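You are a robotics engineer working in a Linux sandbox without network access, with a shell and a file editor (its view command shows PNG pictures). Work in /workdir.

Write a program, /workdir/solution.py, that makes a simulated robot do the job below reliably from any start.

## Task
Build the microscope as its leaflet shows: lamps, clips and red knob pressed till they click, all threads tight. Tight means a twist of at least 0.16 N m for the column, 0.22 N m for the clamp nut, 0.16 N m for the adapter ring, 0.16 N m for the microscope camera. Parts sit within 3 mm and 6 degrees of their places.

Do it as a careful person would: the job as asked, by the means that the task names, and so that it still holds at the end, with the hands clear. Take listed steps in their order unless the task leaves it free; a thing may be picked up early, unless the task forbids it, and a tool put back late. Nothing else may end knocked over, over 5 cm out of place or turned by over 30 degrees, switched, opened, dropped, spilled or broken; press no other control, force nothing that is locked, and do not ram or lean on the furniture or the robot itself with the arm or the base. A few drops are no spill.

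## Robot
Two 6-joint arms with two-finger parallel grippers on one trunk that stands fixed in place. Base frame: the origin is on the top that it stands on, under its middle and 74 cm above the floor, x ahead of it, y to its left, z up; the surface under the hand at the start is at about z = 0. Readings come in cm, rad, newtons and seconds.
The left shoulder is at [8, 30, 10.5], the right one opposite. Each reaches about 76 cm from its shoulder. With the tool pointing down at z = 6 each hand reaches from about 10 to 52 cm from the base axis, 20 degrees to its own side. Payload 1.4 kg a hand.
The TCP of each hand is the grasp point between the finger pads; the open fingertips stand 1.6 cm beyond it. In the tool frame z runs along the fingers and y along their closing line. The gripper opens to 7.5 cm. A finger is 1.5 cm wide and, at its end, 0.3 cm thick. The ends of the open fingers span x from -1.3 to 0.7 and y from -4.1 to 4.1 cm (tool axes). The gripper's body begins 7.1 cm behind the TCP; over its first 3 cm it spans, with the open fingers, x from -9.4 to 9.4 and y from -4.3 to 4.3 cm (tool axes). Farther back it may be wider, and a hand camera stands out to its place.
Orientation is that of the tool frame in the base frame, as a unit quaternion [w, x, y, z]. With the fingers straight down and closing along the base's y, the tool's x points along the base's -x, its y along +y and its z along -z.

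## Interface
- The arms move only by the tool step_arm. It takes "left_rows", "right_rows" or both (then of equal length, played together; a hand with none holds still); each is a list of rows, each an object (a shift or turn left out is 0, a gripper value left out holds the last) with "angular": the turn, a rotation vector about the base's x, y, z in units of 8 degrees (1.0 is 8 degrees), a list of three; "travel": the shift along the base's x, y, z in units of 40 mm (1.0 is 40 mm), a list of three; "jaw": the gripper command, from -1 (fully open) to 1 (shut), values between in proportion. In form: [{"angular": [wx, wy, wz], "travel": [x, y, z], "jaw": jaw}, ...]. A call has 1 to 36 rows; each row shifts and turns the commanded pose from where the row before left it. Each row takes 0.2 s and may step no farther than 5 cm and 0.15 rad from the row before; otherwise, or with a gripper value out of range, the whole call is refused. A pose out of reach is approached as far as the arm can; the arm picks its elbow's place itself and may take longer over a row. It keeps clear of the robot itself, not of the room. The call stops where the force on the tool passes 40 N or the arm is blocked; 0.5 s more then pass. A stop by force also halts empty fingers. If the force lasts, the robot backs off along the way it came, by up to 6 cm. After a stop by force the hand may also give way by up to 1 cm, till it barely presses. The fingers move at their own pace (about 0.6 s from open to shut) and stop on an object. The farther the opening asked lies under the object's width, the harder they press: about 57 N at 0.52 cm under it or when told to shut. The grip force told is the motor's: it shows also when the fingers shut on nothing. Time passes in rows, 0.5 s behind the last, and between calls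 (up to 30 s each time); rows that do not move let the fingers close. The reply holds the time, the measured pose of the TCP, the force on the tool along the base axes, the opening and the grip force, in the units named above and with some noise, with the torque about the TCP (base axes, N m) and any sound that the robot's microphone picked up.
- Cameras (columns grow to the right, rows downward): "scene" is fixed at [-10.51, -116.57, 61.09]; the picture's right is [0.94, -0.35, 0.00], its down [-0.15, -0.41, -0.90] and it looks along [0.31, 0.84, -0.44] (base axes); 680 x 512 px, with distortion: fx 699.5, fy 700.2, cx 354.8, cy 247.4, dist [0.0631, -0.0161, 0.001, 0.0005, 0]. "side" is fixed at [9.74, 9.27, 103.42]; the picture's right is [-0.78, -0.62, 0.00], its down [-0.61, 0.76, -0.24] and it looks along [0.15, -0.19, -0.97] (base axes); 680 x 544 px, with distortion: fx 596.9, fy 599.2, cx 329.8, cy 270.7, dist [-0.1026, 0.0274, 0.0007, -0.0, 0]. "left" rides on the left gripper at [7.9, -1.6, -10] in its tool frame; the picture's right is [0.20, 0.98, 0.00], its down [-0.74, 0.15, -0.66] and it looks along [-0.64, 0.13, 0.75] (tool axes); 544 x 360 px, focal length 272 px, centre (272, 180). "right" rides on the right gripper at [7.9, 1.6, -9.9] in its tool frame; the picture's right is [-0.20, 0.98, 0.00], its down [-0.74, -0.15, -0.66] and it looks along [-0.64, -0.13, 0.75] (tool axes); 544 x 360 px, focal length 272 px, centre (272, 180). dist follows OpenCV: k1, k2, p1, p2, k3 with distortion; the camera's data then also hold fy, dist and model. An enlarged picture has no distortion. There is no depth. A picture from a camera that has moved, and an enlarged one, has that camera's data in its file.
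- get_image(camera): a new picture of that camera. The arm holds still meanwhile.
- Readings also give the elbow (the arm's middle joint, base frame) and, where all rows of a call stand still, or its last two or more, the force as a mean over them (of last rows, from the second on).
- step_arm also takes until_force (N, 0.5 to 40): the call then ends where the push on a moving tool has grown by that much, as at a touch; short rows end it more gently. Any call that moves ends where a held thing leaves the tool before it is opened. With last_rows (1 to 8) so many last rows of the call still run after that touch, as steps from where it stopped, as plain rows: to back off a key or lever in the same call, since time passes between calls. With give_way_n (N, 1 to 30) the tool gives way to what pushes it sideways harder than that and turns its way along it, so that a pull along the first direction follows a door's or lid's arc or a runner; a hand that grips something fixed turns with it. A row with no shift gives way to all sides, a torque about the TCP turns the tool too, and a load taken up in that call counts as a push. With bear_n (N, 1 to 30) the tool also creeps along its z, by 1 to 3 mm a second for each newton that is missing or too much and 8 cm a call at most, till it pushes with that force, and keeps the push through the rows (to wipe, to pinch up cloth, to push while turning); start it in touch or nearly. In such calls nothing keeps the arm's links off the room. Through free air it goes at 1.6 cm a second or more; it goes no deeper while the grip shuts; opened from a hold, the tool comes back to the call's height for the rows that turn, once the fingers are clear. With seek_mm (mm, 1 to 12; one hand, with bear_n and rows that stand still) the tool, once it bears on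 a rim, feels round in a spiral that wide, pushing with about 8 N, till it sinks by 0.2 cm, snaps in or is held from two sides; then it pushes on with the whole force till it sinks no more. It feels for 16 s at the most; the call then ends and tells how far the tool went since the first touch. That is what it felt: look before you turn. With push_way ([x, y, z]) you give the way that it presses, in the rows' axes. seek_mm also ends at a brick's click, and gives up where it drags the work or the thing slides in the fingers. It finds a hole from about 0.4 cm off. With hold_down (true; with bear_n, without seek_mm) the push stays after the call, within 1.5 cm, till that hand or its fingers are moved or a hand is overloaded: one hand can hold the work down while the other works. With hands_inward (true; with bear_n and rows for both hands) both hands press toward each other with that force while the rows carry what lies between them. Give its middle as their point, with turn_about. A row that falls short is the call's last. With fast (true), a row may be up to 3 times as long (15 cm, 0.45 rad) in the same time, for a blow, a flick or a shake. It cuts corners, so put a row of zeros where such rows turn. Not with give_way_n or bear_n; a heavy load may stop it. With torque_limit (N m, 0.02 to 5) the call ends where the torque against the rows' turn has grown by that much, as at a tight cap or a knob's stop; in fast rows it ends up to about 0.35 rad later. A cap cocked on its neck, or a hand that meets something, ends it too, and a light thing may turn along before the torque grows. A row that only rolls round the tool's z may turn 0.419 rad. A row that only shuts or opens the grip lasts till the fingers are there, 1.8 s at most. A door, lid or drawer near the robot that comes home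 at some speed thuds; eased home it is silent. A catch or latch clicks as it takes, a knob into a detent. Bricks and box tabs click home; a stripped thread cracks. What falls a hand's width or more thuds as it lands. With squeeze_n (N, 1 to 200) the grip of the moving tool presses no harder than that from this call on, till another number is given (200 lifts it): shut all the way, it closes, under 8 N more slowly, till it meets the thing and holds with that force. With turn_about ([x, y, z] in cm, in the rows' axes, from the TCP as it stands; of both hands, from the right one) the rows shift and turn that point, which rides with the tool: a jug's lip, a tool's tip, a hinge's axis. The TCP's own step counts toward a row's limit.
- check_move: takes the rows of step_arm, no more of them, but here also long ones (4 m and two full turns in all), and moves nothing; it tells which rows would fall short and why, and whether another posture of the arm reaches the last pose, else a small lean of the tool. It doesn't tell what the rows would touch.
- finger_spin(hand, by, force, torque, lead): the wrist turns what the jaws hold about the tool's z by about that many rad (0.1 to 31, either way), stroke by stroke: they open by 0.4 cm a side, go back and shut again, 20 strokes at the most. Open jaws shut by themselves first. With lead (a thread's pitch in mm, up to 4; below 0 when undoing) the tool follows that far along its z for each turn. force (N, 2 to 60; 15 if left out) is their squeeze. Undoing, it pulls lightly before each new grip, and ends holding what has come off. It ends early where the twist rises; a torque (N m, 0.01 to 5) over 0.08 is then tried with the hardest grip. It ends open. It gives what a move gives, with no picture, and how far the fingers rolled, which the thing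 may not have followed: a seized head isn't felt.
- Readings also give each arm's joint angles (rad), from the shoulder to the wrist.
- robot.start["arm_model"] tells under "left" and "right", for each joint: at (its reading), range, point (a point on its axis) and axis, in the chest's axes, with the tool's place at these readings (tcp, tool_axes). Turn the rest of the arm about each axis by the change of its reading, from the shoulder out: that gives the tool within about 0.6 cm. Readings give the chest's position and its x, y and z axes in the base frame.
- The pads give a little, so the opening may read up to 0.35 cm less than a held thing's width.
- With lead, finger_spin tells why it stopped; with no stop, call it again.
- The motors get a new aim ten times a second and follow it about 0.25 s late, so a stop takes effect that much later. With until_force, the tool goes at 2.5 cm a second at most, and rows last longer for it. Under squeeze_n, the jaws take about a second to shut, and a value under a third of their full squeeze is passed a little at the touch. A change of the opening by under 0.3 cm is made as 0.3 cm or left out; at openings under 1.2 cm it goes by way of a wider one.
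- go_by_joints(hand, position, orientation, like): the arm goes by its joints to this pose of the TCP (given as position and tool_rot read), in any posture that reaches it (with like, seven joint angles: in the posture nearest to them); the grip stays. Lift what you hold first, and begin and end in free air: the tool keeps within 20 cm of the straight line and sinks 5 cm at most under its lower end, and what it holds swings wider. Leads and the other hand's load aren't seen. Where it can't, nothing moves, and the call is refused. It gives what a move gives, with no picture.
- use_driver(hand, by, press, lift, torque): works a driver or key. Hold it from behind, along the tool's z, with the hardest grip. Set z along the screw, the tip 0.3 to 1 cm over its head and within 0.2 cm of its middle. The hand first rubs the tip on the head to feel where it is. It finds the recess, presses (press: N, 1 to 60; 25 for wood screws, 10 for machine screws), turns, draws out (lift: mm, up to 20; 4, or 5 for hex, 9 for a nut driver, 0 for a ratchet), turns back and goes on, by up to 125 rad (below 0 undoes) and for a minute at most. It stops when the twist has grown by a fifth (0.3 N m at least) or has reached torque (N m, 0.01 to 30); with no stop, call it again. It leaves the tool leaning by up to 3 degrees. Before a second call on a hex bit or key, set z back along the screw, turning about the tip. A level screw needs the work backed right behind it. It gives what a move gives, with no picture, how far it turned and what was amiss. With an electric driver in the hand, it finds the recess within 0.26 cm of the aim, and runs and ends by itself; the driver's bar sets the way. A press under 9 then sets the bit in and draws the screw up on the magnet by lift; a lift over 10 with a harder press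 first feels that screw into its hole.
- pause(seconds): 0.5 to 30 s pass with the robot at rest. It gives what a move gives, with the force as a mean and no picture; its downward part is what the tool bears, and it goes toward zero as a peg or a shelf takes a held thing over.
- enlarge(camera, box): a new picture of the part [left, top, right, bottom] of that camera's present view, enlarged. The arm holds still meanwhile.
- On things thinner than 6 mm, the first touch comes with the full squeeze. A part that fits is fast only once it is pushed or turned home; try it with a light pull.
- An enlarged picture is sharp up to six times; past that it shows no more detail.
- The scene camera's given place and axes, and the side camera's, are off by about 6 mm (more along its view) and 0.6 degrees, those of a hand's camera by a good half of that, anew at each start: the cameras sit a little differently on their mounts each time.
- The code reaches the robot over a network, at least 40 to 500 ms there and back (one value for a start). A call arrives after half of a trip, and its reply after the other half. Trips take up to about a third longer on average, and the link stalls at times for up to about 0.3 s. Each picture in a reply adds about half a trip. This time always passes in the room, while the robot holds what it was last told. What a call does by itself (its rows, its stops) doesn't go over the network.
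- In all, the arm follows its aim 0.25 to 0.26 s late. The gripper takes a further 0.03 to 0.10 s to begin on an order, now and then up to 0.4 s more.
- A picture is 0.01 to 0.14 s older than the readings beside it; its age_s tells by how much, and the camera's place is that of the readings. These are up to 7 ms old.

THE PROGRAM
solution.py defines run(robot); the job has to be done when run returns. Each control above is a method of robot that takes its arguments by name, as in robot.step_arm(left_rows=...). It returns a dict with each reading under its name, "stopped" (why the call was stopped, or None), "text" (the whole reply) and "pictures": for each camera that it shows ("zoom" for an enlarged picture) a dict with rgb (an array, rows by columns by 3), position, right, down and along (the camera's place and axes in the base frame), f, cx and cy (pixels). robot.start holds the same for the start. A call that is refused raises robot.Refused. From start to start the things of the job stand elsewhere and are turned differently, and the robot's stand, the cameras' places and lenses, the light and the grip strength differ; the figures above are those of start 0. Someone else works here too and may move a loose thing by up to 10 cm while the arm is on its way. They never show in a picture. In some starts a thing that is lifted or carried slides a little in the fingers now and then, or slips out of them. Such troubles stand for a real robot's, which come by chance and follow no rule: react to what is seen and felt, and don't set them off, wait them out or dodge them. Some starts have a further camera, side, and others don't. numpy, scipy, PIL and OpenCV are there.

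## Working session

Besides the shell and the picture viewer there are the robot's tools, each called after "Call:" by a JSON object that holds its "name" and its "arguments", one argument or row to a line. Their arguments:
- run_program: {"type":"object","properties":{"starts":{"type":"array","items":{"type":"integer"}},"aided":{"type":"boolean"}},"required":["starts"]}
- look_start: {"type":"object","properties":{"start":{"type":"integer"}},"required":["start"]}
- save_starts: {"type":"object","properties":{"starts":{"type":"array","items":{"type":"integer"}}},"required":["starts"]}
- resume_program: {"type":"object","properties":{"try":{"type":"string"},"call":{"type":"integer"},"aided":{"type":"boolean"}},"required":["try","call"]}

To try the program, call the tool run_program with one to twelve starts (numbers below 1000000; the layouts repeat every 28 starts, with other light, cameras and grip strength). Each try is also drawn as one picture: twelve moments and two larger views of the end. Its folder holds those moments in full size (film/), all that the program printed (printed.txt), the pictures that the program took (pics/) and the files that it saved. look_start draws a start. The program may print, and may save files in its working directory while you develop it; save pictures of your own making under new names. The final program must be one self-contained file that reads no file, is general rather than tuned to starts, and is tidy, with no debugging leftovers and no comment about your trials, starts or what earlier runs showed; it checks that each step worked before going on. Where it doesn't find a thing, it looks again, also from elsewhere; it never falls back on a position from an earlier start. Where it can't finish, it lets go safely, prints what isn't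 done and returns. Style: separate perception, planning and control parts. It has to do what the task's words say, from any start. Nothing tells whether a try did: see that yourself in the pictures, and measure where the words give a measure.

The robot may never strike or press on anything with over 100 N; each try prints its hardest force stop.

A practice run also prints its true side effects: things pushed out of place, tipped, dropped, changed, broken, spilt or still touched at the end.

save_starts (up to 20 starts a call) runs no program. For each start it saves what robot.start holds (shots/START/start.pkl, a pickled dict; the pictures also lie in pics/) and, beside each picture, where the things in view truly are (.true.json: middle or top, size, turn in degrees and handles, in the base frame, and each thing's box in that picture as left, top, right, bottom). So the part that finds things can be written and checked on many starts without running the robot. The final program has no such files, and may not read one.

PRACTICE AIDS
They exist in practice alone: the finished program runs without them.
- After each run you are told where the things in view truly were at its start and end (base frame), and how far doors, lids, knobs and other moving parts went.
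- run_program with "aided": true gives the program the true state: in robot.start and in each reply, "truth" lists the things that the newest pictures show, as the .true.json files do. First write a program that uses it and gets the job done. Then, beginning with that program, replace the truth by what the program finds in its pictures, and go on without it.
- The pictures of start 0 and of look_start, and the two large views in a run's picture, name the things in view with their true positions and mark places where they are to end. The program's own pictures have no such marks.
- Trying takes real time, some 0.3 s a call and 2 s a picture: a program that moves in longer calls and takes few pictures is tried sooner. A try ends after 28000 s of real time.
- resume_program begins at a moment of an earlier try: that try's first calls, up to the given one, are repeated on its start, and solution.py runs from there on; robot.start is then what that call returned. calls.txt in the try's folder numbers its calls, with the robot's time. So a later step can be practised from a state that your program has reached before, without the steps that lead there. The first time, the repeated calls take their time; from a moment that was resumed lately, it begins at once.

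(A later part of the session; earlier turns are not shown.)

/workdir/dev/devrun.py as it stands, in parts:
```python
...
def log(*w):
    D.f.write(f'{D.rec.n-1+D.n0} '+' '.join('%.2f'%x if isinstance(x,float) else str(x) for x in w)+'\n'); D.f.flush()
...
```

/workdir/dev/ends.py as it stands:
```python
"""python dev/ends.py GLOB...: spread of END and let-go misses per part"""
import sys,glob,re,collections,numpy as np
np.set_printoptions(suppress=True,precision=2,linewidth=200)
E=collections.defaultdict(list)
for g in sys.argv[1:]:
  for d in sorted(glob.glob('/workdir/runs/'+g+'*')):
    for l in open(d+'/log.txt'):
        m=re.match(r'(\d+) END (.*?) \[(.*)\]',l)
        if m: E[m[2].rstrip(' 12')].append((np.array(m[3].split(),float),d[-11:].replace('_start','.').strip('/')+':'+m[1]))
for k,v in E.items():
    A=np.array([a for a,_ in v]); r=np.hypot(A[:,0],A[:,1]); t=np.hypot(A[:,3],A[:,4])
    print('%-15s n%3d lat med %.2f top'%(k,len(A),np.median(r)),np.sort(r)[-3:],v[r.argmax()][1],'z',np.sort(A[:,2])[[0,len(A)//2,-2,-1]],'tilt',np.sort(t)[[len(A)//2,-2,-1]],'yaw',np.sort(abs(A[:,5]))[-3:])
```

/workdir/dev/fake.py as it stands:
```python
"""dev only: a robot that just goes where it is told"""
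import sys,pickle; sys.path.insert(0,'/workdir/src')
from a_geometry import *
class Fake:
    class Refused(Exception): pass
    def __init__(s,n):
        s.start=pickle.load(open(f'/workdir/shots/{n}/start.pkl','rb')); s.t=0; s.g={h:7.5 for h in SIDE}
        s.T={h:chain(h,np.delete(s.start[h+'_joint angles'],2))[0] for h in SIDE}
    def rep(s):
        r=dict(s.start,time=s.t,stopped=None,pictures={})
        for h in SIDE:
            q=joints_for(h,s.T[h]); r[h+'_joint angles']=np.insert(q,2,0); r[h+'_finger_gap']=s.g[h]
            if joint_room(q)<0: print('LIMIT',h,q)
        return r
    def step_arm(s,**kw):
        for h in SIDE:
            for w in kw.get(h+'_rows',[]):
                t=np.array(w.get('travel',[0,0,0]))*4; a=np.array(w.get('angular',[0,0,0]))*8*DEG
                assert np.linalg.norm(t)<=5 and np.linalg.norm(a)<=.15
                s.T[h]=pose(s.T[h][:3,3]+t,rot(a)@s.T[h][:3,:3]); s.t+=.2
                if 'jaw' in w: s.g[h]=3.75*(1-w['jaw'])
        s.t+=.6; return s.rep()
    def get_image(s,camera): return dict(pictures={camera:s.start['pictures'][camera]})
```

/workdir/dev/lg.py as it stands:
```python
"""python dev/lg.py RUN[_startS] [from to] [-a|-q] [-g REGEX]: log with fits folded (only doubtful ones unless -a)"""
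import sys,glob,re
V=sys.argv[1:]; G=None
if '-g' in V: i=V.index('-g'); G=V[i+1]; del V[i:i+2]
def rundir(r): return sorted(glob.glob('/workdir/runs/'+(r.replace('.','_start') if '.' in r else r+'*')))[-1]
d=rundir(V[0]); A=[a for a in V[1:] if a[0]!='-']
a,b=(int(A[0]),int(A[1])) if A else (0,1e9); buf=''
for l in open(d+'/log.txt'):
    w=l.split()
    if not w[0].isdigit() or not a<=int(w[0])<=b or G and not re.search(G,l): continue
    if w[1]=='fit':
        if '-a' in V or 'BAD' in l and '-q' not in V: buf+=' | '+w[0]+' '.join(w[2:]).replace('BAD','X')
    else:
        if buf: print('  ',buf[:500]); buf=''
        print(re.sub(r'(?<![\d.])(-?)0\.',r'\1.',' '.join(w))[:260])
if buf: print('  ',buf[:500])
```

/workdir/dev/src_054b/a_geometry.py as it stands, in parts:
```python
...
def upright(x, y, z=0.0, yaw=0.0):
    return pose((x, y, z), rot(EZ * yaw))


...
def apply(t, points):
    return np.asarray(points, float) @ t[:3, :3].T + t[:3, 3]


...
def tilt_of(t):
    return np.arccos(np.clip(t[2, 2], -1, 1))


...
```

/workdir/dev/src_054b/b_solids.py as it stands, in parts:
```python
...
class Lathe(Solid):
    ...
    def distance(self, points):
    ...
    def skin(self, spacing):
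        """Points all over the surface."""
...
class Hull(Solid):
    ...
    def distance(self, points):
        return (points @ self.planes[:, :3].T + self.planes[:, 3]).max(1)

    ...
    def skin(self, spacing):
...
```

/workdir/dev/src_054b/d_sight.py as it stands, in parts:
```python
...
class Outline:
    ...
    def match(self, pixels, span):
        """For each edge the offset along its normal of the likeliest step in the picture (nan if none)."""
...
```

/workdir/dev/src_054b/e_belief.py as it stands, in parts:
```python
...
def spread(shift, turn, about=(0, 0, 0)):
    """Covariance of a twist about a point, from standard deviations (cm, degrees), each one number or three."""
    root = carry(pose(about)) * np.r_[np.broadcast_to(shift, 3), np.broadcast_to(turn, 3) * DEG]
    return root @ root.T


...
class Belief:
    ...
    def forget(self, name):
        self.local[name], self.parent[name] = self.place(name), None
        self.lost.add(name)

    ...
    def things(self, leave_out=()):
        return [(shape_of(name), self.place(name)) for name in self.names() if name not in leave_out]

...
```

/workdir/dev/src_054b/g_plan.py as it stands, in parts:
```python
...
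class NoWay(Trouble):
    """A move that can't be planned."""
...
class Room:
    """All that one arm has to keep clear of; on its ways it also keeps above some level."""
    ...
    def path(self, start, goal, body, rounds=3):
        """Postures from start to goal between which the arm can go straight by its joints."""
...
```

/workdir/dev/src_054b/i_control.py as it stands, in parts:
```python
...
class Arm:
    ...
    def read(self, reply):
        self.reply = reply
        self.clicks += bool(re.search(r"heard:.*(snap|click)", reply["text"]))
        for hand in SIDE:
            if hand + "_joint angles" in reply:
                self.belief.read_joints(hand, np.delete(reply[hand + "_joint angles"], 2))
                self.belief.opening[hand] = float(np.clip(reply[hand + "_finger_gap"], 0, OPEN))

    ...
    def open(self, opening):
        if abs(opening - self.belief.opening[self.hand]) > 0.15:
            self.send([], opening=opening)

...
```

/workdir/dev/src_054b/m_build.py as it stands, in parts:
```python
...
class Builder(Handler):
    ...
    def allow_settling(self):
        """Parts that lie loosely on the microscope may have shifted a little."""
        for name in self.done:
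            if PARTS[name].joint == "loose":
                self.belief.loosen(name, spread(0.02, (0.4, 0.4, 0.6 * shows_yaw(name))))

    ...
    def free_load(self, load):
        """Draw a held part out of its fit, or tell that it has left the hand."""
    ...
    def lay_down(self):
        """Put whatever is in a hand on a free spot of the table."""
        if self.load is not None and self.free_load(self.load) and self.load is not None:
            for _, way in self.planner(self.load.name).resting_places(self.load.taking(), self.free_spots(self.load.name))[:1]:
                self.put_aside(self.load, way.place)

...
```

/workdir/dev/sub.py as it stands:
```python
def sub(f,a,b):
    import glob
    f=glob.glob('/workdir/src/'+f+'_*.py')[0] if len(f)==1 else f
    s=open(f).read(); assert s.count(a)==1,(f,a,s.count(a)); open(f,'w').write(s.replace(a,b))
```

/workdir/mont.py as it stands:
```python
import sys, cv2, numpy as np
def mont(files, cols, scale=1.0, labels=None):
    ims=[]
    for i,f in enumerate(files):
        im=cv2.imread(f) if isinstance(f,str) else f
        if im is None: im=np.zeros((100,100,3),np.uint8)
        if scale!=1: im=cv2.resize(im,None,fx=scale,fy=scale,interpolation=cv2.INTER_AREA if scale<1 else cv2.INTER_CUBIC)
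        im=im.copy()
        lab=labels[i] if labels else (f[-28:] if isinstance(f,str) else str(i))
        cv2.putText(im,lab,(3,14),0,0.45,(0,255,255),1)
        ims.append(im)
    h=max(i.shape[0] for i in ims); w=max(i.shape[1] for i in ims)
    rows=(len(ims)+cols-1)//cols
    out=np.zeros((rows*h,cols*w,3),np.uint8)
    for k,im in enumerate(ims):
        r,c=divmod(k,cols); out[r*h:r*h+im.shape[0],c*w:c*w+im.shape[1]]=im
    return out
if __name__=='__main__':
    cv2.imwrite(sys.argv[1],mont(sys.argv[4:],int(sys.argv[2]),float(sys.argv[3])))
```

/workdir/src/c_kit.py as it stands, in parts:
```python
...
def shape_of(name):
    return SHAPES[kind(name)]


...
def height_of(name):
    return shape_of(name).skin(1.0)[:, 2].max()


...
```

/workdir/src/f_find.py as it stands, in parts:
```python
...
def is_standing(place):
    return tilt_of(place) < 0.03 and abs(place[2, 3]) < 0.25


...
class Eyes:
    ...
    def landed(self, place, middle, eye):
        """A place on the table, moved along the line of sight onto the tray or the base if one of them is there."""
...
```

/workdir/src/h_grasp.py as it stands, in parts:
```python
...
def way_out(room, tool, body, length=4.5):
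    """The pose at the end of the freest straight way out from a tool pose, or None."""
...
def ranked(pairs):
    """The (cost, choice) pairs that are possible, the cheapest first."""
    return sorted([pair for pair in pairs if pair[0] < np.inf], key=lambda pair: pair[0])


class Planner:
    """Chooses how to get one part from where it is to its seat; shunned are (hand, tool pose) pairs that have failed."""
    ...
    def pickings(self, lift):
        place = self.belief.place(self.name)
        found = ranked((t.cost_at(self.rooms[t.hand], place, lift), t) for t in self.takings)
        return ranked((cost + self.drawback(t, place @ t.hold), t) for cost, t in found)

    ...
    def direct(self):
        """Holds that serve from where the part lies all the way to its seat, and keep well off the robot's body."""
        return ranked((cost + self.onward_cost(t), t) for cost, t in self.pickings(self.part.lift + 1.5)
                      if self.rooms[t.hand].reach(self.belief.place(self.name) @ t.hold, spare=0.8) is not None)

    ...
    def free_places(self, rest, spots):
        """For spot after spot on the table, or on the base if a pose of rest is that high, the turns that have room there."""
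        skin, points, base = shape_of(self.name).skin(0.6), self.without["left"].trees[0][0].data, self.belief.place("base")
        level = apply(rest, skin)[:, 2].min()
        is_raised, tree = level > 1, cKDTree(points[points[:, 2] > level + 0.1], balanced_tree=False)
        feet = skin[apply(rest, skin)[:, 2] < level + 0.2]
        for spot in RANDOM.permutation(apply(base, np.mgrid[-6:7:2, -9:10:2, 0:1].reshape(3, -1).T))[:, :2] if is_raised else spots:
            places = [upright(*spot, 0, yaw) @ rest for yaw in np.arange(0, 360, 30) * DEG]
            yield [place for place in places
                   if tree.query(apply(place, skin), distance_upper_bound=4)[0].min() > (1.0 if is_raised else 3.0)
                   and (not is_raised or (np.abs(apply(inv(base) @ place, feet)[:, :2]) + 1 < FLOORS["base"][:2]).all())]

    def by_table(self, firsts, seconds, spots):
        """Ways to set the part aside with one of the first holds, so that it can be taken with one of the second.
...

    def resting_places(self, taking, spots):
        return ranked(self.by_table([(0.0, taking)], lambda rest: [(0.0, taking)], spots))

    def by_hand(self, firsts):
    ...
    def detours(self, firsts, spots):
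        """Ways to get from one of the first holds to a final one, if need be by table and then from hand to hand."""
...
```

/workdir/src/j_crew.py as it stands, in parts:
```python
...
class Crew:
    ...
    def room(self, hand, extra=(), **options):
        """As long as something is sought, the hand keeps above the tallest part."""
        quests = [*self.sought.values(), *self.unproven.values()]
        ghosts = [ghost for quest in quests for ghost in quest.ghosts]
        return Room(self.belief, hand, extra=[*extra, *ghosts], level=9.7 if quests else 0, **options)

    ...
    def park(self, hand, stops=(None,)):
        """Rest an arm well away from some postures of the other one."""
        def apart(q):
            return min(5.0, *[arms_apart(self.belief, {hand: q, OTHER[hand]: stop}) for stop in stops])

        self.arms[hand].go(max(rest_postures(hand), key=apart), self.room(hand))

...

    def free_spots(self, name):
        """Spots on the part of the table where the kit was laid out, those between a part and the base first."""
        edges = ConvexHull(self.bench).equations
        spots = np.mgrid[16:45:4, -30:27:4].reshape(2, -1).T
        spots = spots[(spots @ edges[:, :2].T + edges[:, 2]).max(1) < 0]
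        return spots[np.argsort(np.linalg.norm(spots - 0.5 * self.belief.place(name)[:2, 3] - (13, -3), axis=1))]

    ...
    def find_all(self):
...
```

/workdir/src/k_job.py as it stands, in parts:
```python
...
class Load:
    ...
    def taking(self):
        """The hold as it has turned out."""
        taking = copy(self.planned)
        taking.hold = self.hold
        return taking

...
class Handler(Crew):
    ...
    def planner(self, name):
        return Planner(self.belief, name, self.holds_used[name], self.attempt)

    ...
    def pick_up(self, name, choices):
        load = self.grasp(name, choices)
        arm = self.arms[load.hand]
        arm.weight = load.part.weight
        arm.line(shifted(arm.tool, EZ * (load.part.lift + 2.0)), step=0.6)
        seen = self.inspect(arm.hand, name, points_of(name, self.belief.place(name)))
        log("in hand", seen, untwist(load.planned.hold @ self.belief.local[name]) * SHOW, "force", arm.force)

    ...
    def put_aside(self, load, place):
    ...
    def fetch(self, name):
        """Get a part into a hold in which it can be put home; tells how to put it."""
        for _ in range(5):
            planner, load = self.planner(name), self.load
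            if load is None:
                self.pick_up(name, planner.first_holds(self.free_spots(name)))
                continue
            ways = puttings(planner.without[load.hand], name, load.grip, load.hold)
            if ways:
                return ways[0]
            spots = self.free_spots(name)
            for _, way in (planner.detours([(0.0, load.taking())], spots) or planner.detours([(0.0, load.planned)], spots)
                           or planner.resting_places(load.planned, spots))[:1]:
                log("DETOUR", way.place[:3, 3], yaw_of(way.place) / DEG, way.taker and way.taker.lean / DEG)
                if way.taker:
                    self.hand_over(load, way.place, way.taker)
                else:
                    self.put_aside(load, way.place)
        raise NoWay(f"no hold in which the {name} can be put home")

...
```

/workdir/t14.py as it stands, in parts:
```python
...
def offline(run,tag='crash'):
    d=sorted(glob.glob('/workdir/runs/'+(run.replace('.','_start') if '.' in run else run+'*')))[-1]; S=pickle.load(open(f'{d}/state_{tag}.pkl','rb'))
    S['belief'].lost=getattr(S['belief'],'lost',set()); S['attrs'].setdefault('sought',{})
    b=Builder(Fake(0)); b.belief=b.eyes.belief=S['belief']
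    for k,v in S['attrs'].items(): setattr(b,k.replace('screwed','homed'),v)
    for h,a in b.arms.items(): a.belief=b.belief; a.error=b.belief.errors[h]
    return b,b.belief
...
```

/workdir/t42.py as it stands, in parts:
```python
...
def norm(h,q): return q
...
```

```bash
cd /workdir && cat > e9.py <<'EOF'
import sys; sys.path.insert(0,'dev')
from sub import sub
sub('h','''    def __init__(self, belief, name, shunned=(), attempt=0):''','''    def __init__(self, belief, name, shunned=(), attempt=0, leave_out=()):''')
sub('h','''        self.rooms = {hand: Room(belief, hand, other_arm=False) for hand in SIDE}''','''        self.rooms = {hand: Room(belief, hand, leave_out, other_arm=False) for hand in SIDE}''')
sub('h','''    def pickings(self, lift):
        place = self.belief.place(self.name)
''','''    def pickings(self, lift=None):
        place, lift = self.belief.place(self.name), self.part.lift + 1.5 if lift is None else lift
''')
sub('h','''for cost, t in self.pickings(self.part.lift + 1.5)
''','''for cost, t in self.pickings()
''')
sub('h','''self.detours(self.pickings(self.part.lift + 1.5), spots)''','''self.detours(self.pickings(), spots)''')
sub('h','''def some_of(choices, most):''','''def obstacle(belief, name, attempt):
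    """Of the parts that stand about, the one that is most in the way of taking some part."""
    def farness(other):
        return shape_of(other).distance(belief.place(other), belief.place(name)[None, :3, 3], 50) - 0.6 * height_of(other)

    standing = [other for other in PARTS if other != name and belief.parent[other] in (None, "tray")
                and any(is_standing(poses[0]) for poses in any_way(other)) and farness(other) < 9]
    return max(sorted(standing, key=farness)[:4], default=None,
               key=lambda other: len(Planner(belief, name, (), attempt, [other]).pickings()))


def some_of(choices, most):''')
sub('k','''class Load:''','''class HemmedIn(NoWay):
    """A part that no hand gets at."""

    def __init__(self, name):
        super().__init__(f"no way to take the {name}")
        self.name = name


class Load:''')
sub('k','''        raise NoWay(f"no way to take the {name}")

    def close_on''','''        raise HemmedIn(name)

    def close_on''')
sub('m','''        self.find_all()
        self.allow_settling()
''','''        if self.load is not None and self.load.name != name:
            self.lay_down(away_from=name)
        self.find_all()
        self.allow_settling()
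''')
sub('m','''                with suppress(NoWay):
                    self.park(hand)
''','''                with suppress(NoWay):
                    self.park(hand)
            if isinstance(trouble, HemmedIn) and self.attempt >= 2 and belief.parent[trouble.name] in (None, "tray"):
                self.make_room(trouble.name)

    def make_room(self, name):
        other = obstacle(self.belief, name, self.attempt)
        log("MAKE ROOM", name, other)
        if other and self.load is None:
            self.pick_up(other, self.planner(other).pickings())
            self.lay_down(away_from=name)
''')
sub('m','''    def lay_down(self):
        """Put whatever is in a hand on a free spot of the table."""
        if self.load is not None and self.free_load(self.load) and self.load is not None:
            for _, way in self.planner(self.load.name).resting_places(self.load.taking(), self.free_spots(self.load.name))[:1]:
                self.put_aside(self.load, way.place)
''','''    def lay_down(self, away_from=None):
        """Put whatever is in a hand on a free spot of the table."""
        if self.load is not None and self.free_load(self.load) and self.load is not None:
            load, spots = self.load, self.free_spots(self.load.name)
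            if away_from:
                spots = spots[np.linalg.norm(spots - self.belief.place(away_from)[:2, 3], axis=1) > 17]
            ways = self.planner(load.name).resting_places(load.taking(), spots)
            if not ways:
                raise NoWay(f"no place to set the {load.name} down")
            self.put_aside(load, ways[0][1].place)
''')
sub('c','''def any_way(name):''','''@lru_cache(32)
def any_way(name):''')
EOF
python e9.py && cat > t70.py <<'EOF'
"""offline: can a fallen part be taken and got home?  python t70.py PART [N] [sides]"""
from t14 import *
import sys
name=sys.argv[1]; N=int(sys.argv[2]) if len(sys.argv)>2 else 3; sides=[int(a) for a in sys.argv[3:]]
order=list(PARTS); prev=order[order.index(name)-1] if name!='knob' else 'knob'
rng=np.random.default_rng(1)
for k,rests in enumerate(any_way(name)):
    if sides and k not in sides or is_standing(rests[0]): continue
    print(name,k,(-rests[0][2,:3]).round(2),flush=True)
    for i in range(N):
        b,B=offline('054.%d'%(31,33,36,37,38)[i%5],prev); b.unproven={}
        if name=='knob': B.put('knob',upright(33,15),spread(.05,.5))
        src=B.place(name)[:2,3]; dst=B.place('base')[:2,3]
        for _ in range(200):
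            xy=src+rng.uniform(0,.4)*(dst-src)+rng.normal(0,3,2); B.forget(name)
            p=upright(*xy,0,rng.uniform(0,6.28))@rests[0]; p=b.eyes.landed(p,shape_of(name).middle,np.r_[xy,100])
            sk=apply(p,shape_of(name).skin(0.5))
            if all(s.distance(pl,sk,1)>-0.05 for s,pl in B.things()) and 14<xy[0]<46: break
        B.put(name,p,spread(.05,.5)); t=time.time(); res=[]
        for att in range(6):
            if att>=2:
                o=obstacle(B,name,att)
                if o:
                    pl=b.planner(o); pk=pl.pickings(); sp=b.free_spots(o); sp=sp[np.linalg.norm(sp-p[:2,3],axis=1)>17]
                    w=pl.resting_places(pk[0][1],sp) if pk else []
                    res.append('move %s%s'%(o,'' if w else ' FAILS(%d)'%len(pk)))
                    if w: B.put(o,w[0][1].place,spread(.05,.5))
            b.attempt=att; pl=b.planner(name)
            def ok(tk): return way_out(b.room(tk.hand,other_arm=False),p@tk.hold,tk.body) is not None
            pk=pl.pickings(); d=[x for x in pl.direct()[:8] if ok(x[1])]
            if d: res.append('D%d(%.1f)w%.1f'%(len(d),d[0][0],d[0][1].grip.width)); break
            elif not pk: res.append('NOPICK')
            else:
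                w=[x for x in pl.detours(pk,b.free_spots(name))[:8] if ok(x[1].first)]
                res.append(('hand' if w[0][1].taker else 'table%d,z%.0f'%(tilt_of(w[0][1].place)/DEG,w[0][1].place[2,3]))+'(%.1f)w%.1f'%(w[0][0],w[0][1].first.grip.width) if w else 'NOWAY%d'%len(pk))
                if w: break
        print('   ',' '.join(res),'%ds'%(time.time()-t),flush=True)
EOF
(timeout 550 python t70.py "lamp 2" 5 2 3 > o1.txt 2>&1 &) ; timeout 550 python t70.py "clip 1" 5 2 3 > o2.txt 2>&1; sleep 8; cat o1.txt o2.txt
```

```text
lamp 2 2 [-1. -0. -0.]
    NOPICK table89,z3(10.9)w0.5 21s
    table89,z3(9.8)w0.5 15s
    D5(3.4)w1.5 1s
    NOPICK NOPICK move focus arm FAILS(119) NOPICK move focus arm FAILS(124) NOPICK move focus arm FAILS(121) D1(3.9)w1.5 26s
    D6(3.9)w1.5 3s
lamp 2 3 [ 1. -0. -0.]
    table89,z3(7.6)w1.5 15s
    NOPICK NOPICK move focus arm FAILS(145) NOPICK move focus arm FAILS(151) NOPICK move focus arm FAILS(157) NOPICK move focus arm FAILS(141) NOPICK 42s
    NOPICK NOPICK move focus arm D1(5.0)w0.5 18s
    table89,z3(7.3)w1.5 16s
    table89,z3(8.2)w1.5 13s
clip 1 2 [ 1.   -0.05 -0.  ]
    NOPICK NOPICK move column NOWAY1 move monitor FAILS(356) NOPICK move monitor FAILS(360) NOPICK move monitor FAILS(352) NOPICK 40s
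    table90,z3(11.9)w0.1 8s
    NOPICK NOPICK move column NOPICK move monitor FAILS(329) NOPICK move monitor FAILS(331) NOPICK move monitor FAILS(331) NOPICK 32s
    NOPICK NOPICK move column NOPICK move monitor FAILS(356) NOPICK move monitor FAILS(357) NOPICK move monitor FAILS(358) NOPICK 33s
    NOPICK NOPICK move monitor NOPICK move column NOPICK NOPICK NOPICK 16s
clip 1 3 [-1.   -0.05 -0.  ]
    table90,z3(11.8)w0.1 9s
    table90,z3(13.0)w0.1 8s
    NOWAY3 NOWAY1 move monitor FAILS(112) NOWAY1 move monitor FAILS(101) NOWAY2 move monitor FAILS(113) NOWAY2 move monitor FAILS(108) NOWAY1 55s
    NOPICK NOPICK move column NOPICK move monitor FAILS(355) NOPICK move monitor FAILS(357) NOPICK move monitor FAILS(358) NOPICK 27s
    NOPICK NOPICK move column NOPICK move monitor NOPICK move washer FAILS(113) NOPICK move washer FAILS(119) NOPICK 25s
```

```bash
cd /workdir && cat > e9.py <<'EOF'
import sys; sys.path.insert(0,'dev')
from sub import sub
sub('h','''        for spot in RANDOM.permutation(apply(base, np.mgrid[-6:7:2, -9:10:2, 0:1].reshape(3, -1).T))[:, :2] if is_raised else spots:
            places = [upright(*spot, 0, yaw) @ rest for yaw in np.arange(0, 360, 30) * DEG]
            yield [place for place in places
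                   if tree.query(apply(place, skin), distance_upper_bound=4)[0].min() > (1.0 if is_raised else 3.0)
''','''        for spot in RANDOM.permutation(apply(base, np.mgrid[-6:7:2, -9:10:2, 0:1].reshape(3, -1).T))[:, :2] if is_raised else spots:
            places = [upright(*spot, 0, yaw) @ rest for yaw in np.arange(0, 360, 30) * DEG]
            yield [place for place in places
                   if tree.query(apply(place, skin), distance_upper_bound=4)[0].min() > (1.2 if is_raised or self.is_stuck else 3.0)
''')
sub('h','''    def resting_places(self, taking, spots):
        return ranked(self.by_table([(0.0, taking)], lambda rest: [(0.0, taking)], spots))
''','''    def resting_places(self, holds, spots):
        """Ways to set the part aside with one of some holds, so that it can be taken again."""
        return ranked(self.by_table(holds, lambda rest: some_of(holds, 40), spots))
''')
sub('k','planner.resting_places(load.planned, spots))','planner.resting_places([(0.0, load.planned)], spots))')
sub('m','''        if other and self.load is None:
            self.pick_up(other, self.planner(other).pickings())
            self.lay_down(away_from=name)
''','''        if other and self.load is None:
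            planner = self.planner(other)
            ways = planner.resting_places(planner.pickings(), self.free_spots(other, name))
            self.pick_up(other, [(cost, way.first) for cost, way in ways])
            self.lay_down(name)
''')
sub('m','''    def lay_down(self, away_from=None):
        """Put whatever is in a hand on a free spot of the table."""
        if self.load is not None and self.free_load(self.load) and self.load is not None:
            load, spots = self.load, self.free_spots(self.load.name)
            if away_from:
                spots = spots[np.linalg.norm(spots - self.belief.place(away_from)[:2, 3], axis=1) > 17]
            ways = self.planner(load.name).resting_places(load.taking(), spots)
            if not ways:
                raise NoWay(f"no place to set the {load.name} down")
            self.put_aside(load, ways[0][1].place)
''','''    def lay_down(self, *shunned):
        """Put whatever is in a hand on a free spot of the table, away from some things."""
        load = self.load
        if load is not None and self.free_load(load) and self.load is not None:
            ways = self.planner(load.name).resting_places([(0.0, load.taking())], self.free_spots(load.name, *shunned))
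            if not ways:
                raise NoWay(f"no place to set the {load.name} down")
            self.put_aside(load, ways[0][1].place)
''')
sub('m','self.lay_down(away_from=name)','self.lay_down(name)')
sub('j','''    def free_spots(self, name):
        """Spots on the part of the table where the kit was laid out, those between a part and the base first."""
        edges = ConvexHull(self.bench).equations
        spots = np.mgrid[16:45:4, -30:27:4].reshape(2, -1).T
        spots = spots[(spots @ edges[:, :2].T + edges[:, 2]).max(1) < 0]
''','''    def free_spots(self, name, *shunned):
        """Spots where the kit was laid out and away from some things, those between a part and the base first."""
        edges = ConvexHull(self.bench).equations
        spots = np.mgrid[16:45:4, -30:27:4].reshape(2, -1).T
        spots = spots[(spots @ edges[:, :2].T + edges[:, 2]).max(1) < 0]
        for other in shunned:
            spots = spots[np.linalg.norm(spots - self.belief.place(other)[:2, 3], axis=1) > 15]
''')
s=open('t70.py').read()
s=s.replace('''pl=b.planner(o); pk=pl.pickings(); sp=b.free_spots(o); sp=sp[np.linalg.norm(sp-p[:2,3],axis=1)>17]
                    w=pl.resting_places(pk[0][1],sp) if pk else []''','''b.attempt=att; pl=b.planner(o); pk=pl.pickings(); w=pl.resting_places(pk,b.free_spots(o,name))''')
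open('t70.py','w').write(s)
EOF
python e9.py; (timeout 570 sh -c 'python t70.py "lamp 2" 4 3; python t70.py column 3; python t70.py spacer 3; python t70.py lens 3' > o1.txt 2>&1 &) ; timeout 560 sh -c 'python t70.py "clip 1" 4 2; python t70.py monitor 2'  > o2.txt 2>&1; sleep 8; cat o1.txt o2.txt
```

```text
lamp 2 3 [ 1. -0. -0.]
    NOPICK NOPICK move focus arm table89,z3(7.6)w1.5 36s
    table89,z3(7.7)w1.5 15s
    NOWAY2 D1(4.6)w1.5 15s
    table89,z3(7.6)w1.5 17s
column 1 [ 1.   -0.    0.03]
    table91,z2(4.7)w2.0 15s
    D8(1.7)w2.0 6s
    NOWAY24 NOWAY26 move ring light NOWAY27 move monitor NOWAY26 move focus arm table91,z2(4.7)w2.0 91s
spacer 1 [ 1. -0. -0.]
clip 1 2 [ 1.   -0.05 -0.  ]
    NOPICK NOPICK move column NOWAY1 move monitor NOPICK move washer FAILS(99) NOPICK move washer FAILS(99) NOPICK 41s
    table90,z3(11.9)w0.1 8s
    NOPICK NOPICK move column NOPICK move monitor NOPICK move washer FAILS(135) NOPICK move washer FAILS(136) NOPICK 32s
    NOPICK NOPICK move column NOPICK move monitor table90,z3(15.2)w0.1 30s
monitor 1 [-0. -1. -0.]
    table89,z1(2.6)w7.2 12s
    table89,z1(2.4)w7.2 10s
monitor 2 [-0.  1. -0.]
    hand(3.0)w7.2 6s
    hand(3.1)w7.2 8s
monitor 3 [-1. -0. -0.]
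    hand(2.9)w1.4 16s
    hand(3.9)w1.4 5s
monitor 4 [ 1. -0. -0.]
    table0,z0(3.4)w1.4 7s
    table89,z5(3.5)w7.2 6s
monitor 5 [ 0. -0.  1.]
    NOPICK NOPICK NOPICK NOPICK NOPICK NOPICK 4s
    NOPICK NOPICK NOPICK NOPICK NOPICK NOPICK 4s
```

```bash
cd /workdir && sleep 45; cat o1.txt; ps aux | grep t70 | head -3
```

```text
lamp 2 3 [ 1. -0. -0.]
    NOPICK NOPICK move focus arm table89,z3(7.6)w1.5 36s
    table89,z3(7.7)w1.5 15s
    NOWAY2 D1(4.6)w1.5 15s
    table89,z3(7.6)w1.5 17s
column 1 [ 1.   -0.    0.03]
    table91,z2(4.7)w2.0 15s
    D8(1.7)w2.0 6s
    NOWAY24 NOWAY26 move ring light NOWAY27 move monitor NOWAY26 move focus arm table91,z2(4.7)w2.0 91s
spacer 1 [ 1. -0. -0.]
    D8(1.3)w3.0 8s
    D8(2.0)w3.0 4s
    D8(1.3)w3.0 7s
lens 1 [ 1.   -0.   -0.07]
    D8(1.5)w3.4 7s
    D8(1.6)w3.4 2s
    D8(1.6)w3.4 2s
lens 2 [ 0. -0.  1.]
    table86,z2(5.8)w3.8 4s
    table86,z2(5.1)w3.8 3s
agent    15022  0.0  0.0   7696  2944 ?        S    17:18   0:00 timeout 570 sh -c python t70.py "lamp 2" 4 3; python t70.py column 3; python t70.py spacer 3; python t70.py lens 3
agent    15061  0.0  0.0   4320  2648 ?        S    17:22   0:00 grep t70
```

```bash
cd /workdir && pkill -f t70.py; python dev/ends.py 054 2>&1 | cut -c1-260; ls runs/054_start34 | head -50; python dev/lg.py 054.34 -g 'ring light|END|TAKE' -a | cut -c1-200 | sed -n 1,200p | grep -n "ring" | head -40
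```

```text
knob            n 11 lat med 0.06 top [0.07 0.07 0.08] 054.53:141 z [0.   0.03 0.1  0.11] tilt [0.64 0.91 1.74] yaw [0.   0.   0.01]
plate           n 11 lat med 0.03 top [0.06 0.07 0.12] 054.34:142 z [-0.03 -0.    0.01  0.03] tilt [0.15 0.35 0.66] yaw [0. 0. 0.]
clip            n 22 lat med 0.03 top [0.06 0.06 0.06] 054.83:232 z [-0.08 -0.03  0.02  0.04] tilt [0.38 0.76 1.18] yaw [0.95 0.99 1.42]
lamp            n 21 lat med 0.02 top [0.06 0.06 0.14] 054.38:243 z [-0.06  0.    0.02  0.03] tilt [0.21 0.41 0.61] yaw [0.71 0.72 0.92]
column          n 10 lat med 0.03 top [0.06 0.06 0.1 ] 054.39:286 z [0.49 0.52 0.61 0.63] tilt [0.3  0.38 0.46] yaw [0. 0. 0.]
collar          n  9 lat med 0.02 top [0.05 0.07 0.07] 054.35:411 z [-0.05 -0.01  0.1   0.14] tilt [0.83 0.88 1.12] yaw [0. 0. 0.]
lamp bracket    n  9 lat med 0.05 top [0.07 0.08 0.08] 054.31:409 z [-0.09 -0.03  0.01  0.01] tilt [0.98 1.37 1.79] yaw [0.75 1.19 1.4 ]
spacer          n  9 lat med 0.04 top [0.04 0.08 0.1 ] 054.37:439 z [0.12 0.15 0.15 0.16] tilt [0.87 1.16 1.16] yaw [0. 0. 0.]
ring light      n  9 lat med 0.07 top [0.13 0.17 0.29] 054.37:471 z [-0.05 -0.02  0.02  0.03] tilt [0.29 0.47 1.  ] yaw [0. 0. 0.]
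focus arm       n  9 lat med 0.09 top [0.1  0.11 0.14] 054.37:508 z [0.01 0.08 0.1  0.14] tilt [0.44 0.61 0.62] yaw [0.33 0.68 0.81]
screen bracket  n  9 lat med 0.09 top [0.12 0.14 0.14] 054.36:588 z [-0.02  0.05  0.12  0.13] tilt [1.23 2.71 2.96] yaw [0.44 0.56 0.61]
washer          n  9 lat med 0.04 top [0.06 0.07 0.07] 054.31:575 z [-0.16 -0.03  0.12  0.17] tilt [1.3  2.55 2.9 ] yaw [0.01 0.01 0.04]
nut             n  9 lat med 0.05 top [0.06 0.07 0.08] 054.37:616 z [0.72 0.75 0.79 0.82] tilt [0.25 0.29 0.31] yaw [0. 0. 0.]
lens            n  9 lat med 0.12 top [0.13 0.16 0.21] 054.31:750 z [0.05 0.08 0.13 0.15] tilt [0.48 1.31 1.33] yaw [0.   0.   0.01]
adapter         n  9 lat med 0.05 top [0.05 0.06 0.07] 054.35:889 z [0.23 0.26 0.28 0.28] tilt [0.38 0.44 0.49] yaw [0. 0. 0.]
camera          n  7 lat med 0.06 top [0.06 0.07 0.14] 054.35:968 z [0.22 0.3  0.34 0.36] tilt [0.66 0.89 0.94] yaw [0. 0. 0.]
monitor         n  7 lat med 0.08 top [0.09 0.1  0.16] 054.37:1096 z [-0.19 -0.14 -0.12 -0.1 ] tilt [0.31 0.44 1.6 ] yaw [0.34 0.44 0.75]
calls.txt
film
film.png
im
log.txt
pics
printed.txt
rec.pkl
solution.py
state_adapter.pkl
state_camera.pkl
state_clip 1.pkl
state_clip 2.pkl
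state_collar.pkl
state_column.pkl
state_focus arm.pkl
state_knob.pkl
state_lamp 1.pkl
state_lamp 2.pkl
state_lamp bracket.pkl
state_lens.pkl
state_monitor.pkl
state_nut.pkl
state_plate.pkl
state_ring light.pkl
state_screen bracket.pkl
state_spacer.pkl
state_trouble836.pkl
state_washer.pkl
1:29 sighting ring light 29 .59 .72 .93 [ 44.7 -21.35]
2:29 found ring light [ 44.67 -21.32 -. .01 .03 -.02]
3:    | 37r ring light 224 0.98/0.9 | 41r ring light 36 1.00/0.8 | 42r ring light 36 1.00/0.3 | 62l ring light 42 0.74/0.3 | 65r ring light 115 0.97/1.6 | 67r ring light 136 1.00/0.5 | 69r ring light 24
5:    | 95l ring light 73 0.89/1.1 | 98r ring light 145 0.68/1.2 X
8:    | 130r ring light 35 0.91/0.3 | 133l ring light 14 0.21/0.2 X
11:    | 155r ring light 77 0.87/0.7 | 158l ring light 22 1.00/0.2 X
14:    | 188r ring light 137 0.98/1.8 | 191l ring light 71 0.73/0.7
17:    | 212r ring light 133 1.00/2.7 | 225r ring light 94 0.90/1.6 | 228l ring light 34 0.91/0.2
20:    | 247r ring light 138 0.99/1.1 | 259r ring light 154 0.97/1.2 | 262l ring light 31 0.81/0.4
30:489 TAKE ring light right 21.00 12.00 .95 (0, 0)
31:    | 490r ring light 300 1.00/2.0 | 491r ring light 300 0.99/1.6 | 493r ring light 300 0.96/2.3 | 498r ring light 300 0.92/1.0 | 501r ring light 300 0.90/0.3 | 502r ring light 300 0.92/0.1 | 504l rin
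32:515 END ring light [ .02 -.01 .03 -. .15 . ]
33:515 SAVED ring light wall 1073 cpu 124
35:    | 518r ring light 32 1.00/0.6 | 519r ring light 32 1.00/0.2 | 521r ring light 28 1.00/0.6 | 525r ring light 25 1.00/0.2
51:    | 1105l ring light 142 0.30/3.1 X | 1107r ring light 74 0.70/1.7 | 1109l ring light 170 0.18/1.2 X | 1111r ring light 64 0.52/0.5 X
53:    | 1134l ring light 206 0.20/0.6 X
55:    | 1138l ring light 71 0.44/2.5 X | 1141l ring light 63 0.29/0.6 X | 1146l ring light 100 0.28/2.5 X | 1147l ring light 96 0.11/0.9 X | 1150l ring light 121 0.18/1.0 X | 1156l ring light 130 0.36/1
57:    | 1173l ring light 56 0.05/0.4 X | 1174l ring light 96 0.04/0.4 X | 1176l ring light 121 0.13/0.4 X | 1182l ring light 177 0.44/3.4 X | 1218l ring light 160 0.28/1.2 X | 1220r ring light 72 0.49/1
59:    | 1227r ring light 40 0.62/0.4 X | 1234r ring light 52 0.47/0.4 X | 1235r ring light 117 0.28/1.3 X | 1240r ring light 168 0.25/1.6 X | 1245r ring light 164 0.28/1.8 X | 1247l ring light 212 0.24/
61:    | 1251l ring light 232 0.25/1.1 X | 1260l ring light 87 0.21/1.1 X | 1261l ring light 23 0.22/0.3 X | 1262r ring light 51 0.43/0.2 X | 1263r ring light 208 0.30/0.9 X | 1264l ring light 79 0.14/1.
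63:    | 1298l ring light 76 0.24/0.5 X | 1299l ring light 105 0.31/0.9 X | 1301l ring light 109 0.35/1.4 X | 1305l ring light 97 0.28/0.9 X | 1307r ring light 32 0.31/0.2 X | 1331l ring light 136 0.38/0
65:    | 1340r ring light 61 0.95/0.8 | 1341r ring light 61 0.94/0.3 | 1343r ring light 69 0.96/0.8 | 1346r ring light 75 0.87/0.6 | 1347r ring light 77 0.86/0.5 | 1352r ring light 77 0.87/0.5 | 1357r ri
67:    | 1412l ring light 207 0.24/0.7 X | 1414l ring light 207 0.26/0.9 X
69:    | 1418l ring light 69 0.30/0.4 X | 1419l ring light 134 0.22/0.5 X | 1421l ring light 122 0.19/1.3 X | 1424l ring light 154 0.40/2.7 X | 1447l ring light 171 0.29/1.1 X | 1449r ring light 86 0.60/
71:    | 1469r ring light 69 0.26/0.7 X
74:    | 1514l ring light 129 0.35/0.4 X | 1516r ring light 85 0.59/1.0 X
```

```bash
cd /workdir && tail -c 1500 runs/054_start34/printed.txt; ls runs/054_start34/film; python dev/lg.py 054.34 1095 1600 -q | cut -c1-130 | grep -v "^   " | head -90
```

```text
00_0s.png
01_53s.png
02_146s.png
03_231s.png
04_372s.png
05_712s.png
06_878s.png
07_1206s.png
08_1486s.png
09_1833s.png
10_2500s.png
11_2660s.png
1097 askew 4.13
1098 turn 4.13 .07 [1.3 .7 3.1] -1.28 .04 4.79
1100 askew -1.37
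1107 ARMS [-5.54 . -6.93] [.63 .22 .47]
1111 ARMS [-5.75 .01 -6.78] [.22 .18 .36]
1113 TAKE screen bracket right -28.00 .00 -1.10 (13.5, .88)
1119 at grasp [.09 .02 .03 .25 .21 .15]
1120 width 1.70 1.76
1122 remeasured right 1 [-.03 .11 .02 -.17 .02 -6.56]
1125 remeasured left [-.12 -.01 .04 -.2 .14 -5.59]
1127 squaring [-.04 .01 .01 -.21 .12 -5.67]
1132 squaring [-.04 .01 -. -.25 .13 -.2 ]
1135 ARMS [-2.58 5.69] [.28 .21]
1135 SWING focus arm .00
1137 TAKE focus arm left 84.00 60.00 .80 (0, -10.0)
1144 at grasp [ .09 -.03 .05 .09 .36 . ]
1145 width 5.14 5.20
1147 remeasured left 1 [-.25 -.03 .12 .25 -.15 5.41]
1149 remeasured right [-.25 -.03 .12 .25 -.15 5.41]
1151 squaring [-.02 -.01 .07 .11 -.54 4.34]
1157 squaring [ .01 .02 .01 .16 -.6 -.28]
1159 squaring [ .14 .23 -.07 -1.62 .29 .02]
1161 squaring [ .03 .02 -.09 .43 -.06 -.33]
1167 ARMS [-1.71 .82] [2.24 .21]
1170 ARMS [-4.87 .82] [.34 .18]
1170 SWING lamp bracket .00
1172 TAKE lamp bracket left 70.00 48.00 .25 (0, -10.0)
1180 at grasp [ .06 .02 .03 -.03 .09 .39]
1181 width 6.40 6.60
1183 remeasured left 1 [-.03 .01 .08 .32 .05 -5.16]
1185 remeasured right [-.03 .01 .08 .32 .05 -5.16]
1187 squaring [-.02 .01 .07 .27 -.11 -5.2 ]
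1195 squaring [-.07 .05 -.01 -. -.29 -.3 ]
1197 squaring [ .01 .03 -.03 -2.09 -.07 .94]
1202 squaring [ .04 -.01 -.02 -3.01 .1 -.17]
1204 squaring [-. .03 . .09 -.22 -.8 ]
1210 squaring [-.01 .02 .08 .48 -.02 -.33]
1220 ARMS [-.67 1.15 -1.88] [.23 .2 .34]
1224 ARMS [-.61 1.2 -1.65] [.16 .14 .28]
1226 TAKE screen bracket right 70.00 180.00 -1.10 (13.5, .88)
1232 at grasp [-.04 .08 .02 .15 .03 -.04]
1233 width 1.70 1.76
1235 remeasured right 1 [ .04 -. -.05 1.9 -.5 -.47]
1238 remeasured left [-.04 -.02 -.03 .87 -.5 -.65]
1240 squaring [-.04 -.02 -.01 .61 -.39 -.67]
1245 squaring [-.05 -.01 -.01 .47 -.43 .09]
1248 ARMS [-.03 1.97] [.19 .16]
1248 SWING focus arm .00
1250 TAKE focus arm left 77.00 108.00 .80 (0, -10.0)
1258 at grasp [ . .02 .05 .2 -.15 .19]
1259 width 5.02 5.20
1261 remeasured left 1 [-.01 -.1 .02 .43 -.03 2.17]
1263 remeasured right [-.03 -.05 .02 .35 .1 2.37]
1265 squaring [-.02 -.03 .03 .38 .18 2.33]
1273 squaring [-. .01 .03 .26 .44 .36]
1275 squaring [-.06 -.02 . .89 -.4 .29]
1277 squaring [-.03 -.01 .03 .32 .15 1.2 ]
1284 squaring [-.02 -.01 .02 .29 .1 .53]
1289 squaring [-.02 -.02 .03 .35 .34 .22]
1295 ARMS [-1.27 .22] [.19 .15]
1295 SWING lamp bracket .00
1297 TAKE lamp bracket left 77.00 96.00 .25 (0, -10.0)
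1303 at grasp [-.01 -.06 -.03 .08 -.33 -.19]
1304 width 6.47 6.60
1306 remeasured left 1 [-. .06 .06 .3 -.23 -1.12]
1308 remeasured right [-. .04 .05 .29 -.23 -1.06]
1310 squaring [ .01 .04 .05 .29 -.27 -1.09]
1315 squaring [-. .03 .06 .37 -.23 -.12]
1317 squaring [-.05 -.03 -.01 .8 -.42 .4 ]
1321 squaring [-.02 -.01 -.04 1.18 -.37 .17]
1323 squaring [ .02 .05 .05 .35 -.19 -.13]
1333 ARMS [-.4 .26 -.78] [.21 .14 .39]
1337 ARMS [-.45 .26 -.77] [.16 .12 .32]
1339 TAKE screen bracket right -42.00 .00 .25 (9.5, 0)
1344 at grasp [-.03 -.1 -. .36 .09 .29]
1345 width 2.23 2.30
1347 remeasured right 1 [ .13 -.05 .19 -1.65 -.31 -.43]
1350 remeasured left [ .07 -.03 .03 -1.24 -.37 -.49]
1352 squaring [ .04 -.01 .01 -.41 -.37 -.53]
1357 squaring [ .03 -.02 .1 -.22 -.27 -.06]
1357 TURN nut left 77.00 36.00 .50
1365 turn 18.00 .42 [-2.1 .4 .3] .00 -.01 3.51
1368 turn 25.00 .15 [-3.6 1.3 .2] .00 -.01 3.49
1371 turn 18.00 .53 [-1.8 -1.2 .7] .00 -.01 3.49
1374 turn 25.00 .30 [-1.6 1.3 2.3] .00 -.01 3.49
1377 turn 18.00 .59 [-3.4 -.1 . ] .00 -.00 3.49
1380 turn 25.00 .40 [ 5.2 -6.3 3. ] .00 -.00 3.40
1390 ARMS [-1.93 .26 -.31] [.24 .21 .4 ]
1394 ARMS [-1.83 .33 -.4 ] [.18 .16 .33]
1396 TAKE screen bracket right -63.00 .00 -1.10 (13.5, .88)
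```

```bash
cd /workdir && python dev/ov.py 054.34 1107 1134 1412 1514 -p
```

```text
(no output)
```

View /workdir/v/a.png

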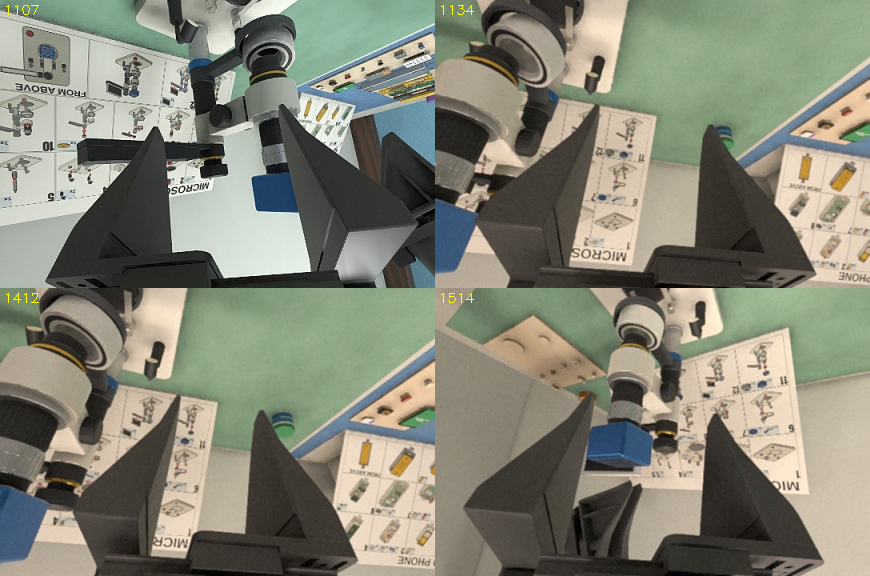

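```bash
cd /workdir && grep " fit " runs/054_start34/log.txt | tail -2; grep -n "fit" dev/devrun.py | head; cat > t73.py <<'EOF'
"""running medians of the shares of installed parts"""
import glob,re,collections,numpy as np
R=collections.defaultdict(list)
for d in sorted(glob.glob('runs/046_*')+glob.glob('runs/053_*')+glob.glob('runs/054_*')):
    done=set(); seq=collections.defaultdict(list)
    for l in open(d+'/log.txt'):
        m=re.match(r'(\d+) SAVED (.*) wall',l)
        if m: done.add(m[2])
        m=re.match(r'(\d+) fit (\w) (.*?) (\d+) ([\d.]+)/([\d.]+)',l)
        if m and m[3] in done and int(m[4])>=80: seq[m[3]].append((float(m[5]),int(m[1])))
    for n,s in seq.items():
        if len(s)>=5:
            w=min((np.median([x for x,_ in s[i:i+5]]),s[i][1]) for i in range(len(s)-4)); R[n].append((round(float(w[0]),2),d[5:].replace('_start','.'),w[1],len(s)))
for n,r in R.items(): print(n,len(r),sorted(r)[:5])
EOF
python t73.py
```

```text
1516    fit r clip 1 53 0.89/0.5 
1516    fit r clip 2 29 0.90/0.3 
9:def overlay(eyes,view,name,fit):
11:    o=Outline(view,sh,fit.place,eyes.belief.things([name]),300) if fit.count else None
13:        px=view.project(apply(fit.place,o.points)); D.rec.note(n=view.n,name=name,camera=view.camera,place=fit.place,share=fit.share,tools={h:(eyes.belief.place(h+" fingers"),eyes.belief.opening[h]) for h in SIDE},px=px.astype(np.float32),ok=np.abs(o.match(px,2*fit.tolerance))<fit.tolerance)
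23:        if f.count: log('   fit',v.hand[0],name,f.count,'%.2f/%.1f'%(f.share,f.surprise),'' if f.sound else 'BAD'); overlay(s,v,name,f)
```

```bash
cd /workdir && sed -i 's/(\\d+) fit (\\w)/(\\d+) +fit (\\w)/' t73.py && python t73.py
```

```text
plate 33 [(0.42, '053.29', 128, 39), (0.5, '053.54', 283, 18), (0.6, '054.31', 126, 21), (0.64, '046.16', 133, 25), (0.66, '054.37', 118, 20)]
clip 1 32 [(0.45, '046.17', 178, 16), (0.47, '054.33', 198, 18), (0.47, '054.37', 149, 19), (0.47, '054.83', 277, 16), (0.5, '053.28', 204, 21)]
clip 2 29 [(0.49, '046.20', 1229, 30), (0.67, '053.28', 207, 7), (0.68, '054.34', 1182, 19), (0.68, '054.37', 235, 13), (0.7, '046.22', 260, 8)]
lamp 1 30 [(0.61, '054.83', 311, 82), (0.65, '054.37', 213, 33), (0.68, '053.44', 224, 35), (0.69, '046.18', 210, 32), (0.7, '053.47', 222, 34)]
lamp 2 28 [(0.37, '054.37', 256, 32), (0.39, '053.24', 294, 30), (0.78, '053.42', 491, 20), (0.8, '053.43', 452, 36), (0.83, '054.35', 309, 44)]
column 28 [(0.32, '054.35', 411, 42), (0.35, '054.32', 557, 36), (0.38, '046.20', 470, 36), (0.42, '053.44', 625, 40), (0.43, '046.17', 643, 48)]
lamp bracket 28 [(0.35, '053.30', 549, 46), (0.4, '054.37', 1010, 48), (0.42, '054.34', 1341, 95), (0.5, '046.21', 1145, 52), (0.54, '046.17', 1127, 34)]
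focus arm 28 [(0.08, '046.22', 872, 73), (0.17, '054.34', 818, 185), (0.21, '054.33', 863, 127), (0.21, '054.38', 878, 81), (0.37, '054.35', 605, 79)]
screen bracket 28 [(0.13, '046.20', 1025, 87), (0.16, '054.35', 715, 120), (0.23, '053.43', 886, 98), (0.24, '054.33', 1117, 129), (0.35, '046.17', 1217, 79)]
washer 28 [(0.32, '053.54', 813, 48), (0.39, '046.20', 874, 44), (0.39, '053.30', 858, 44), (0.4, '053.29', 778, 38), (0.47, '054.36', 700, 45)]
nut 27 [(0.15, '046.17', 1219, 30), (0.54, '053.30', 1116, 35), (0.56, '053.43', 1009, 48), (0.56, '053.47', 957, 38), (0.63, '046.12', 1195, 26)]
lens 26 [(0.19, '053.23', 1060, 61), (0.23, '054.38', 872, 61), (0.3, '054.33', 1059, 84), (0.35, '046.18', 1090, 66), (0.36, '053.54', 1017, 54)]
adapter 24 [(0.29, '046.18', 1018, 40), (0.41, '046.17', 864, 33), (0.42, '054.38', 917, 41), (0.43, '053.28', 1023, 37), (0.46, '046.20', 1030, 39)]
ring light 24 [(0.18, '054.34', 1109, 55), (0.27, '046.21', 1138, 24), (0.62, '053.44', 1089, 17), (0.63, '053.42', 1142, 24), (0.64, '054.38', 1084, 16)]
collar 17 [(0.52, '054.34', 1194, 19), (0.6, '053.43', 1068, 6), (0.65, '053.44', 459, 7), (0.66, '046.22', 477, 7), (0.67, '053.28', 1186, 7)]
knob 13 [(0.8, '046.13', 147, 5), (0.83, '053.30', 180, 12), (0.83, '053.54', 116, 23), (0.85, '054.53', 206, 9), (0.86, '053.24', 95, 5)]
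spacer 6 [(0.6, '053.43', 1009, 6), (0.65, '046.20', 1201, 9), (0.71, '053.23', 551, 14), (0.77, '046.18', 1082, 6), (0.85, '054.34', 1240, 20)]
camera 7 [(0.74, '053.29', 1157, 10), (0.82, '054.34', 1491, 12), (0.89, '053.24', 1137, 7), (0.89, '054.37', 1086, 10), (0.89, '054.38', 1197, 10)]
```

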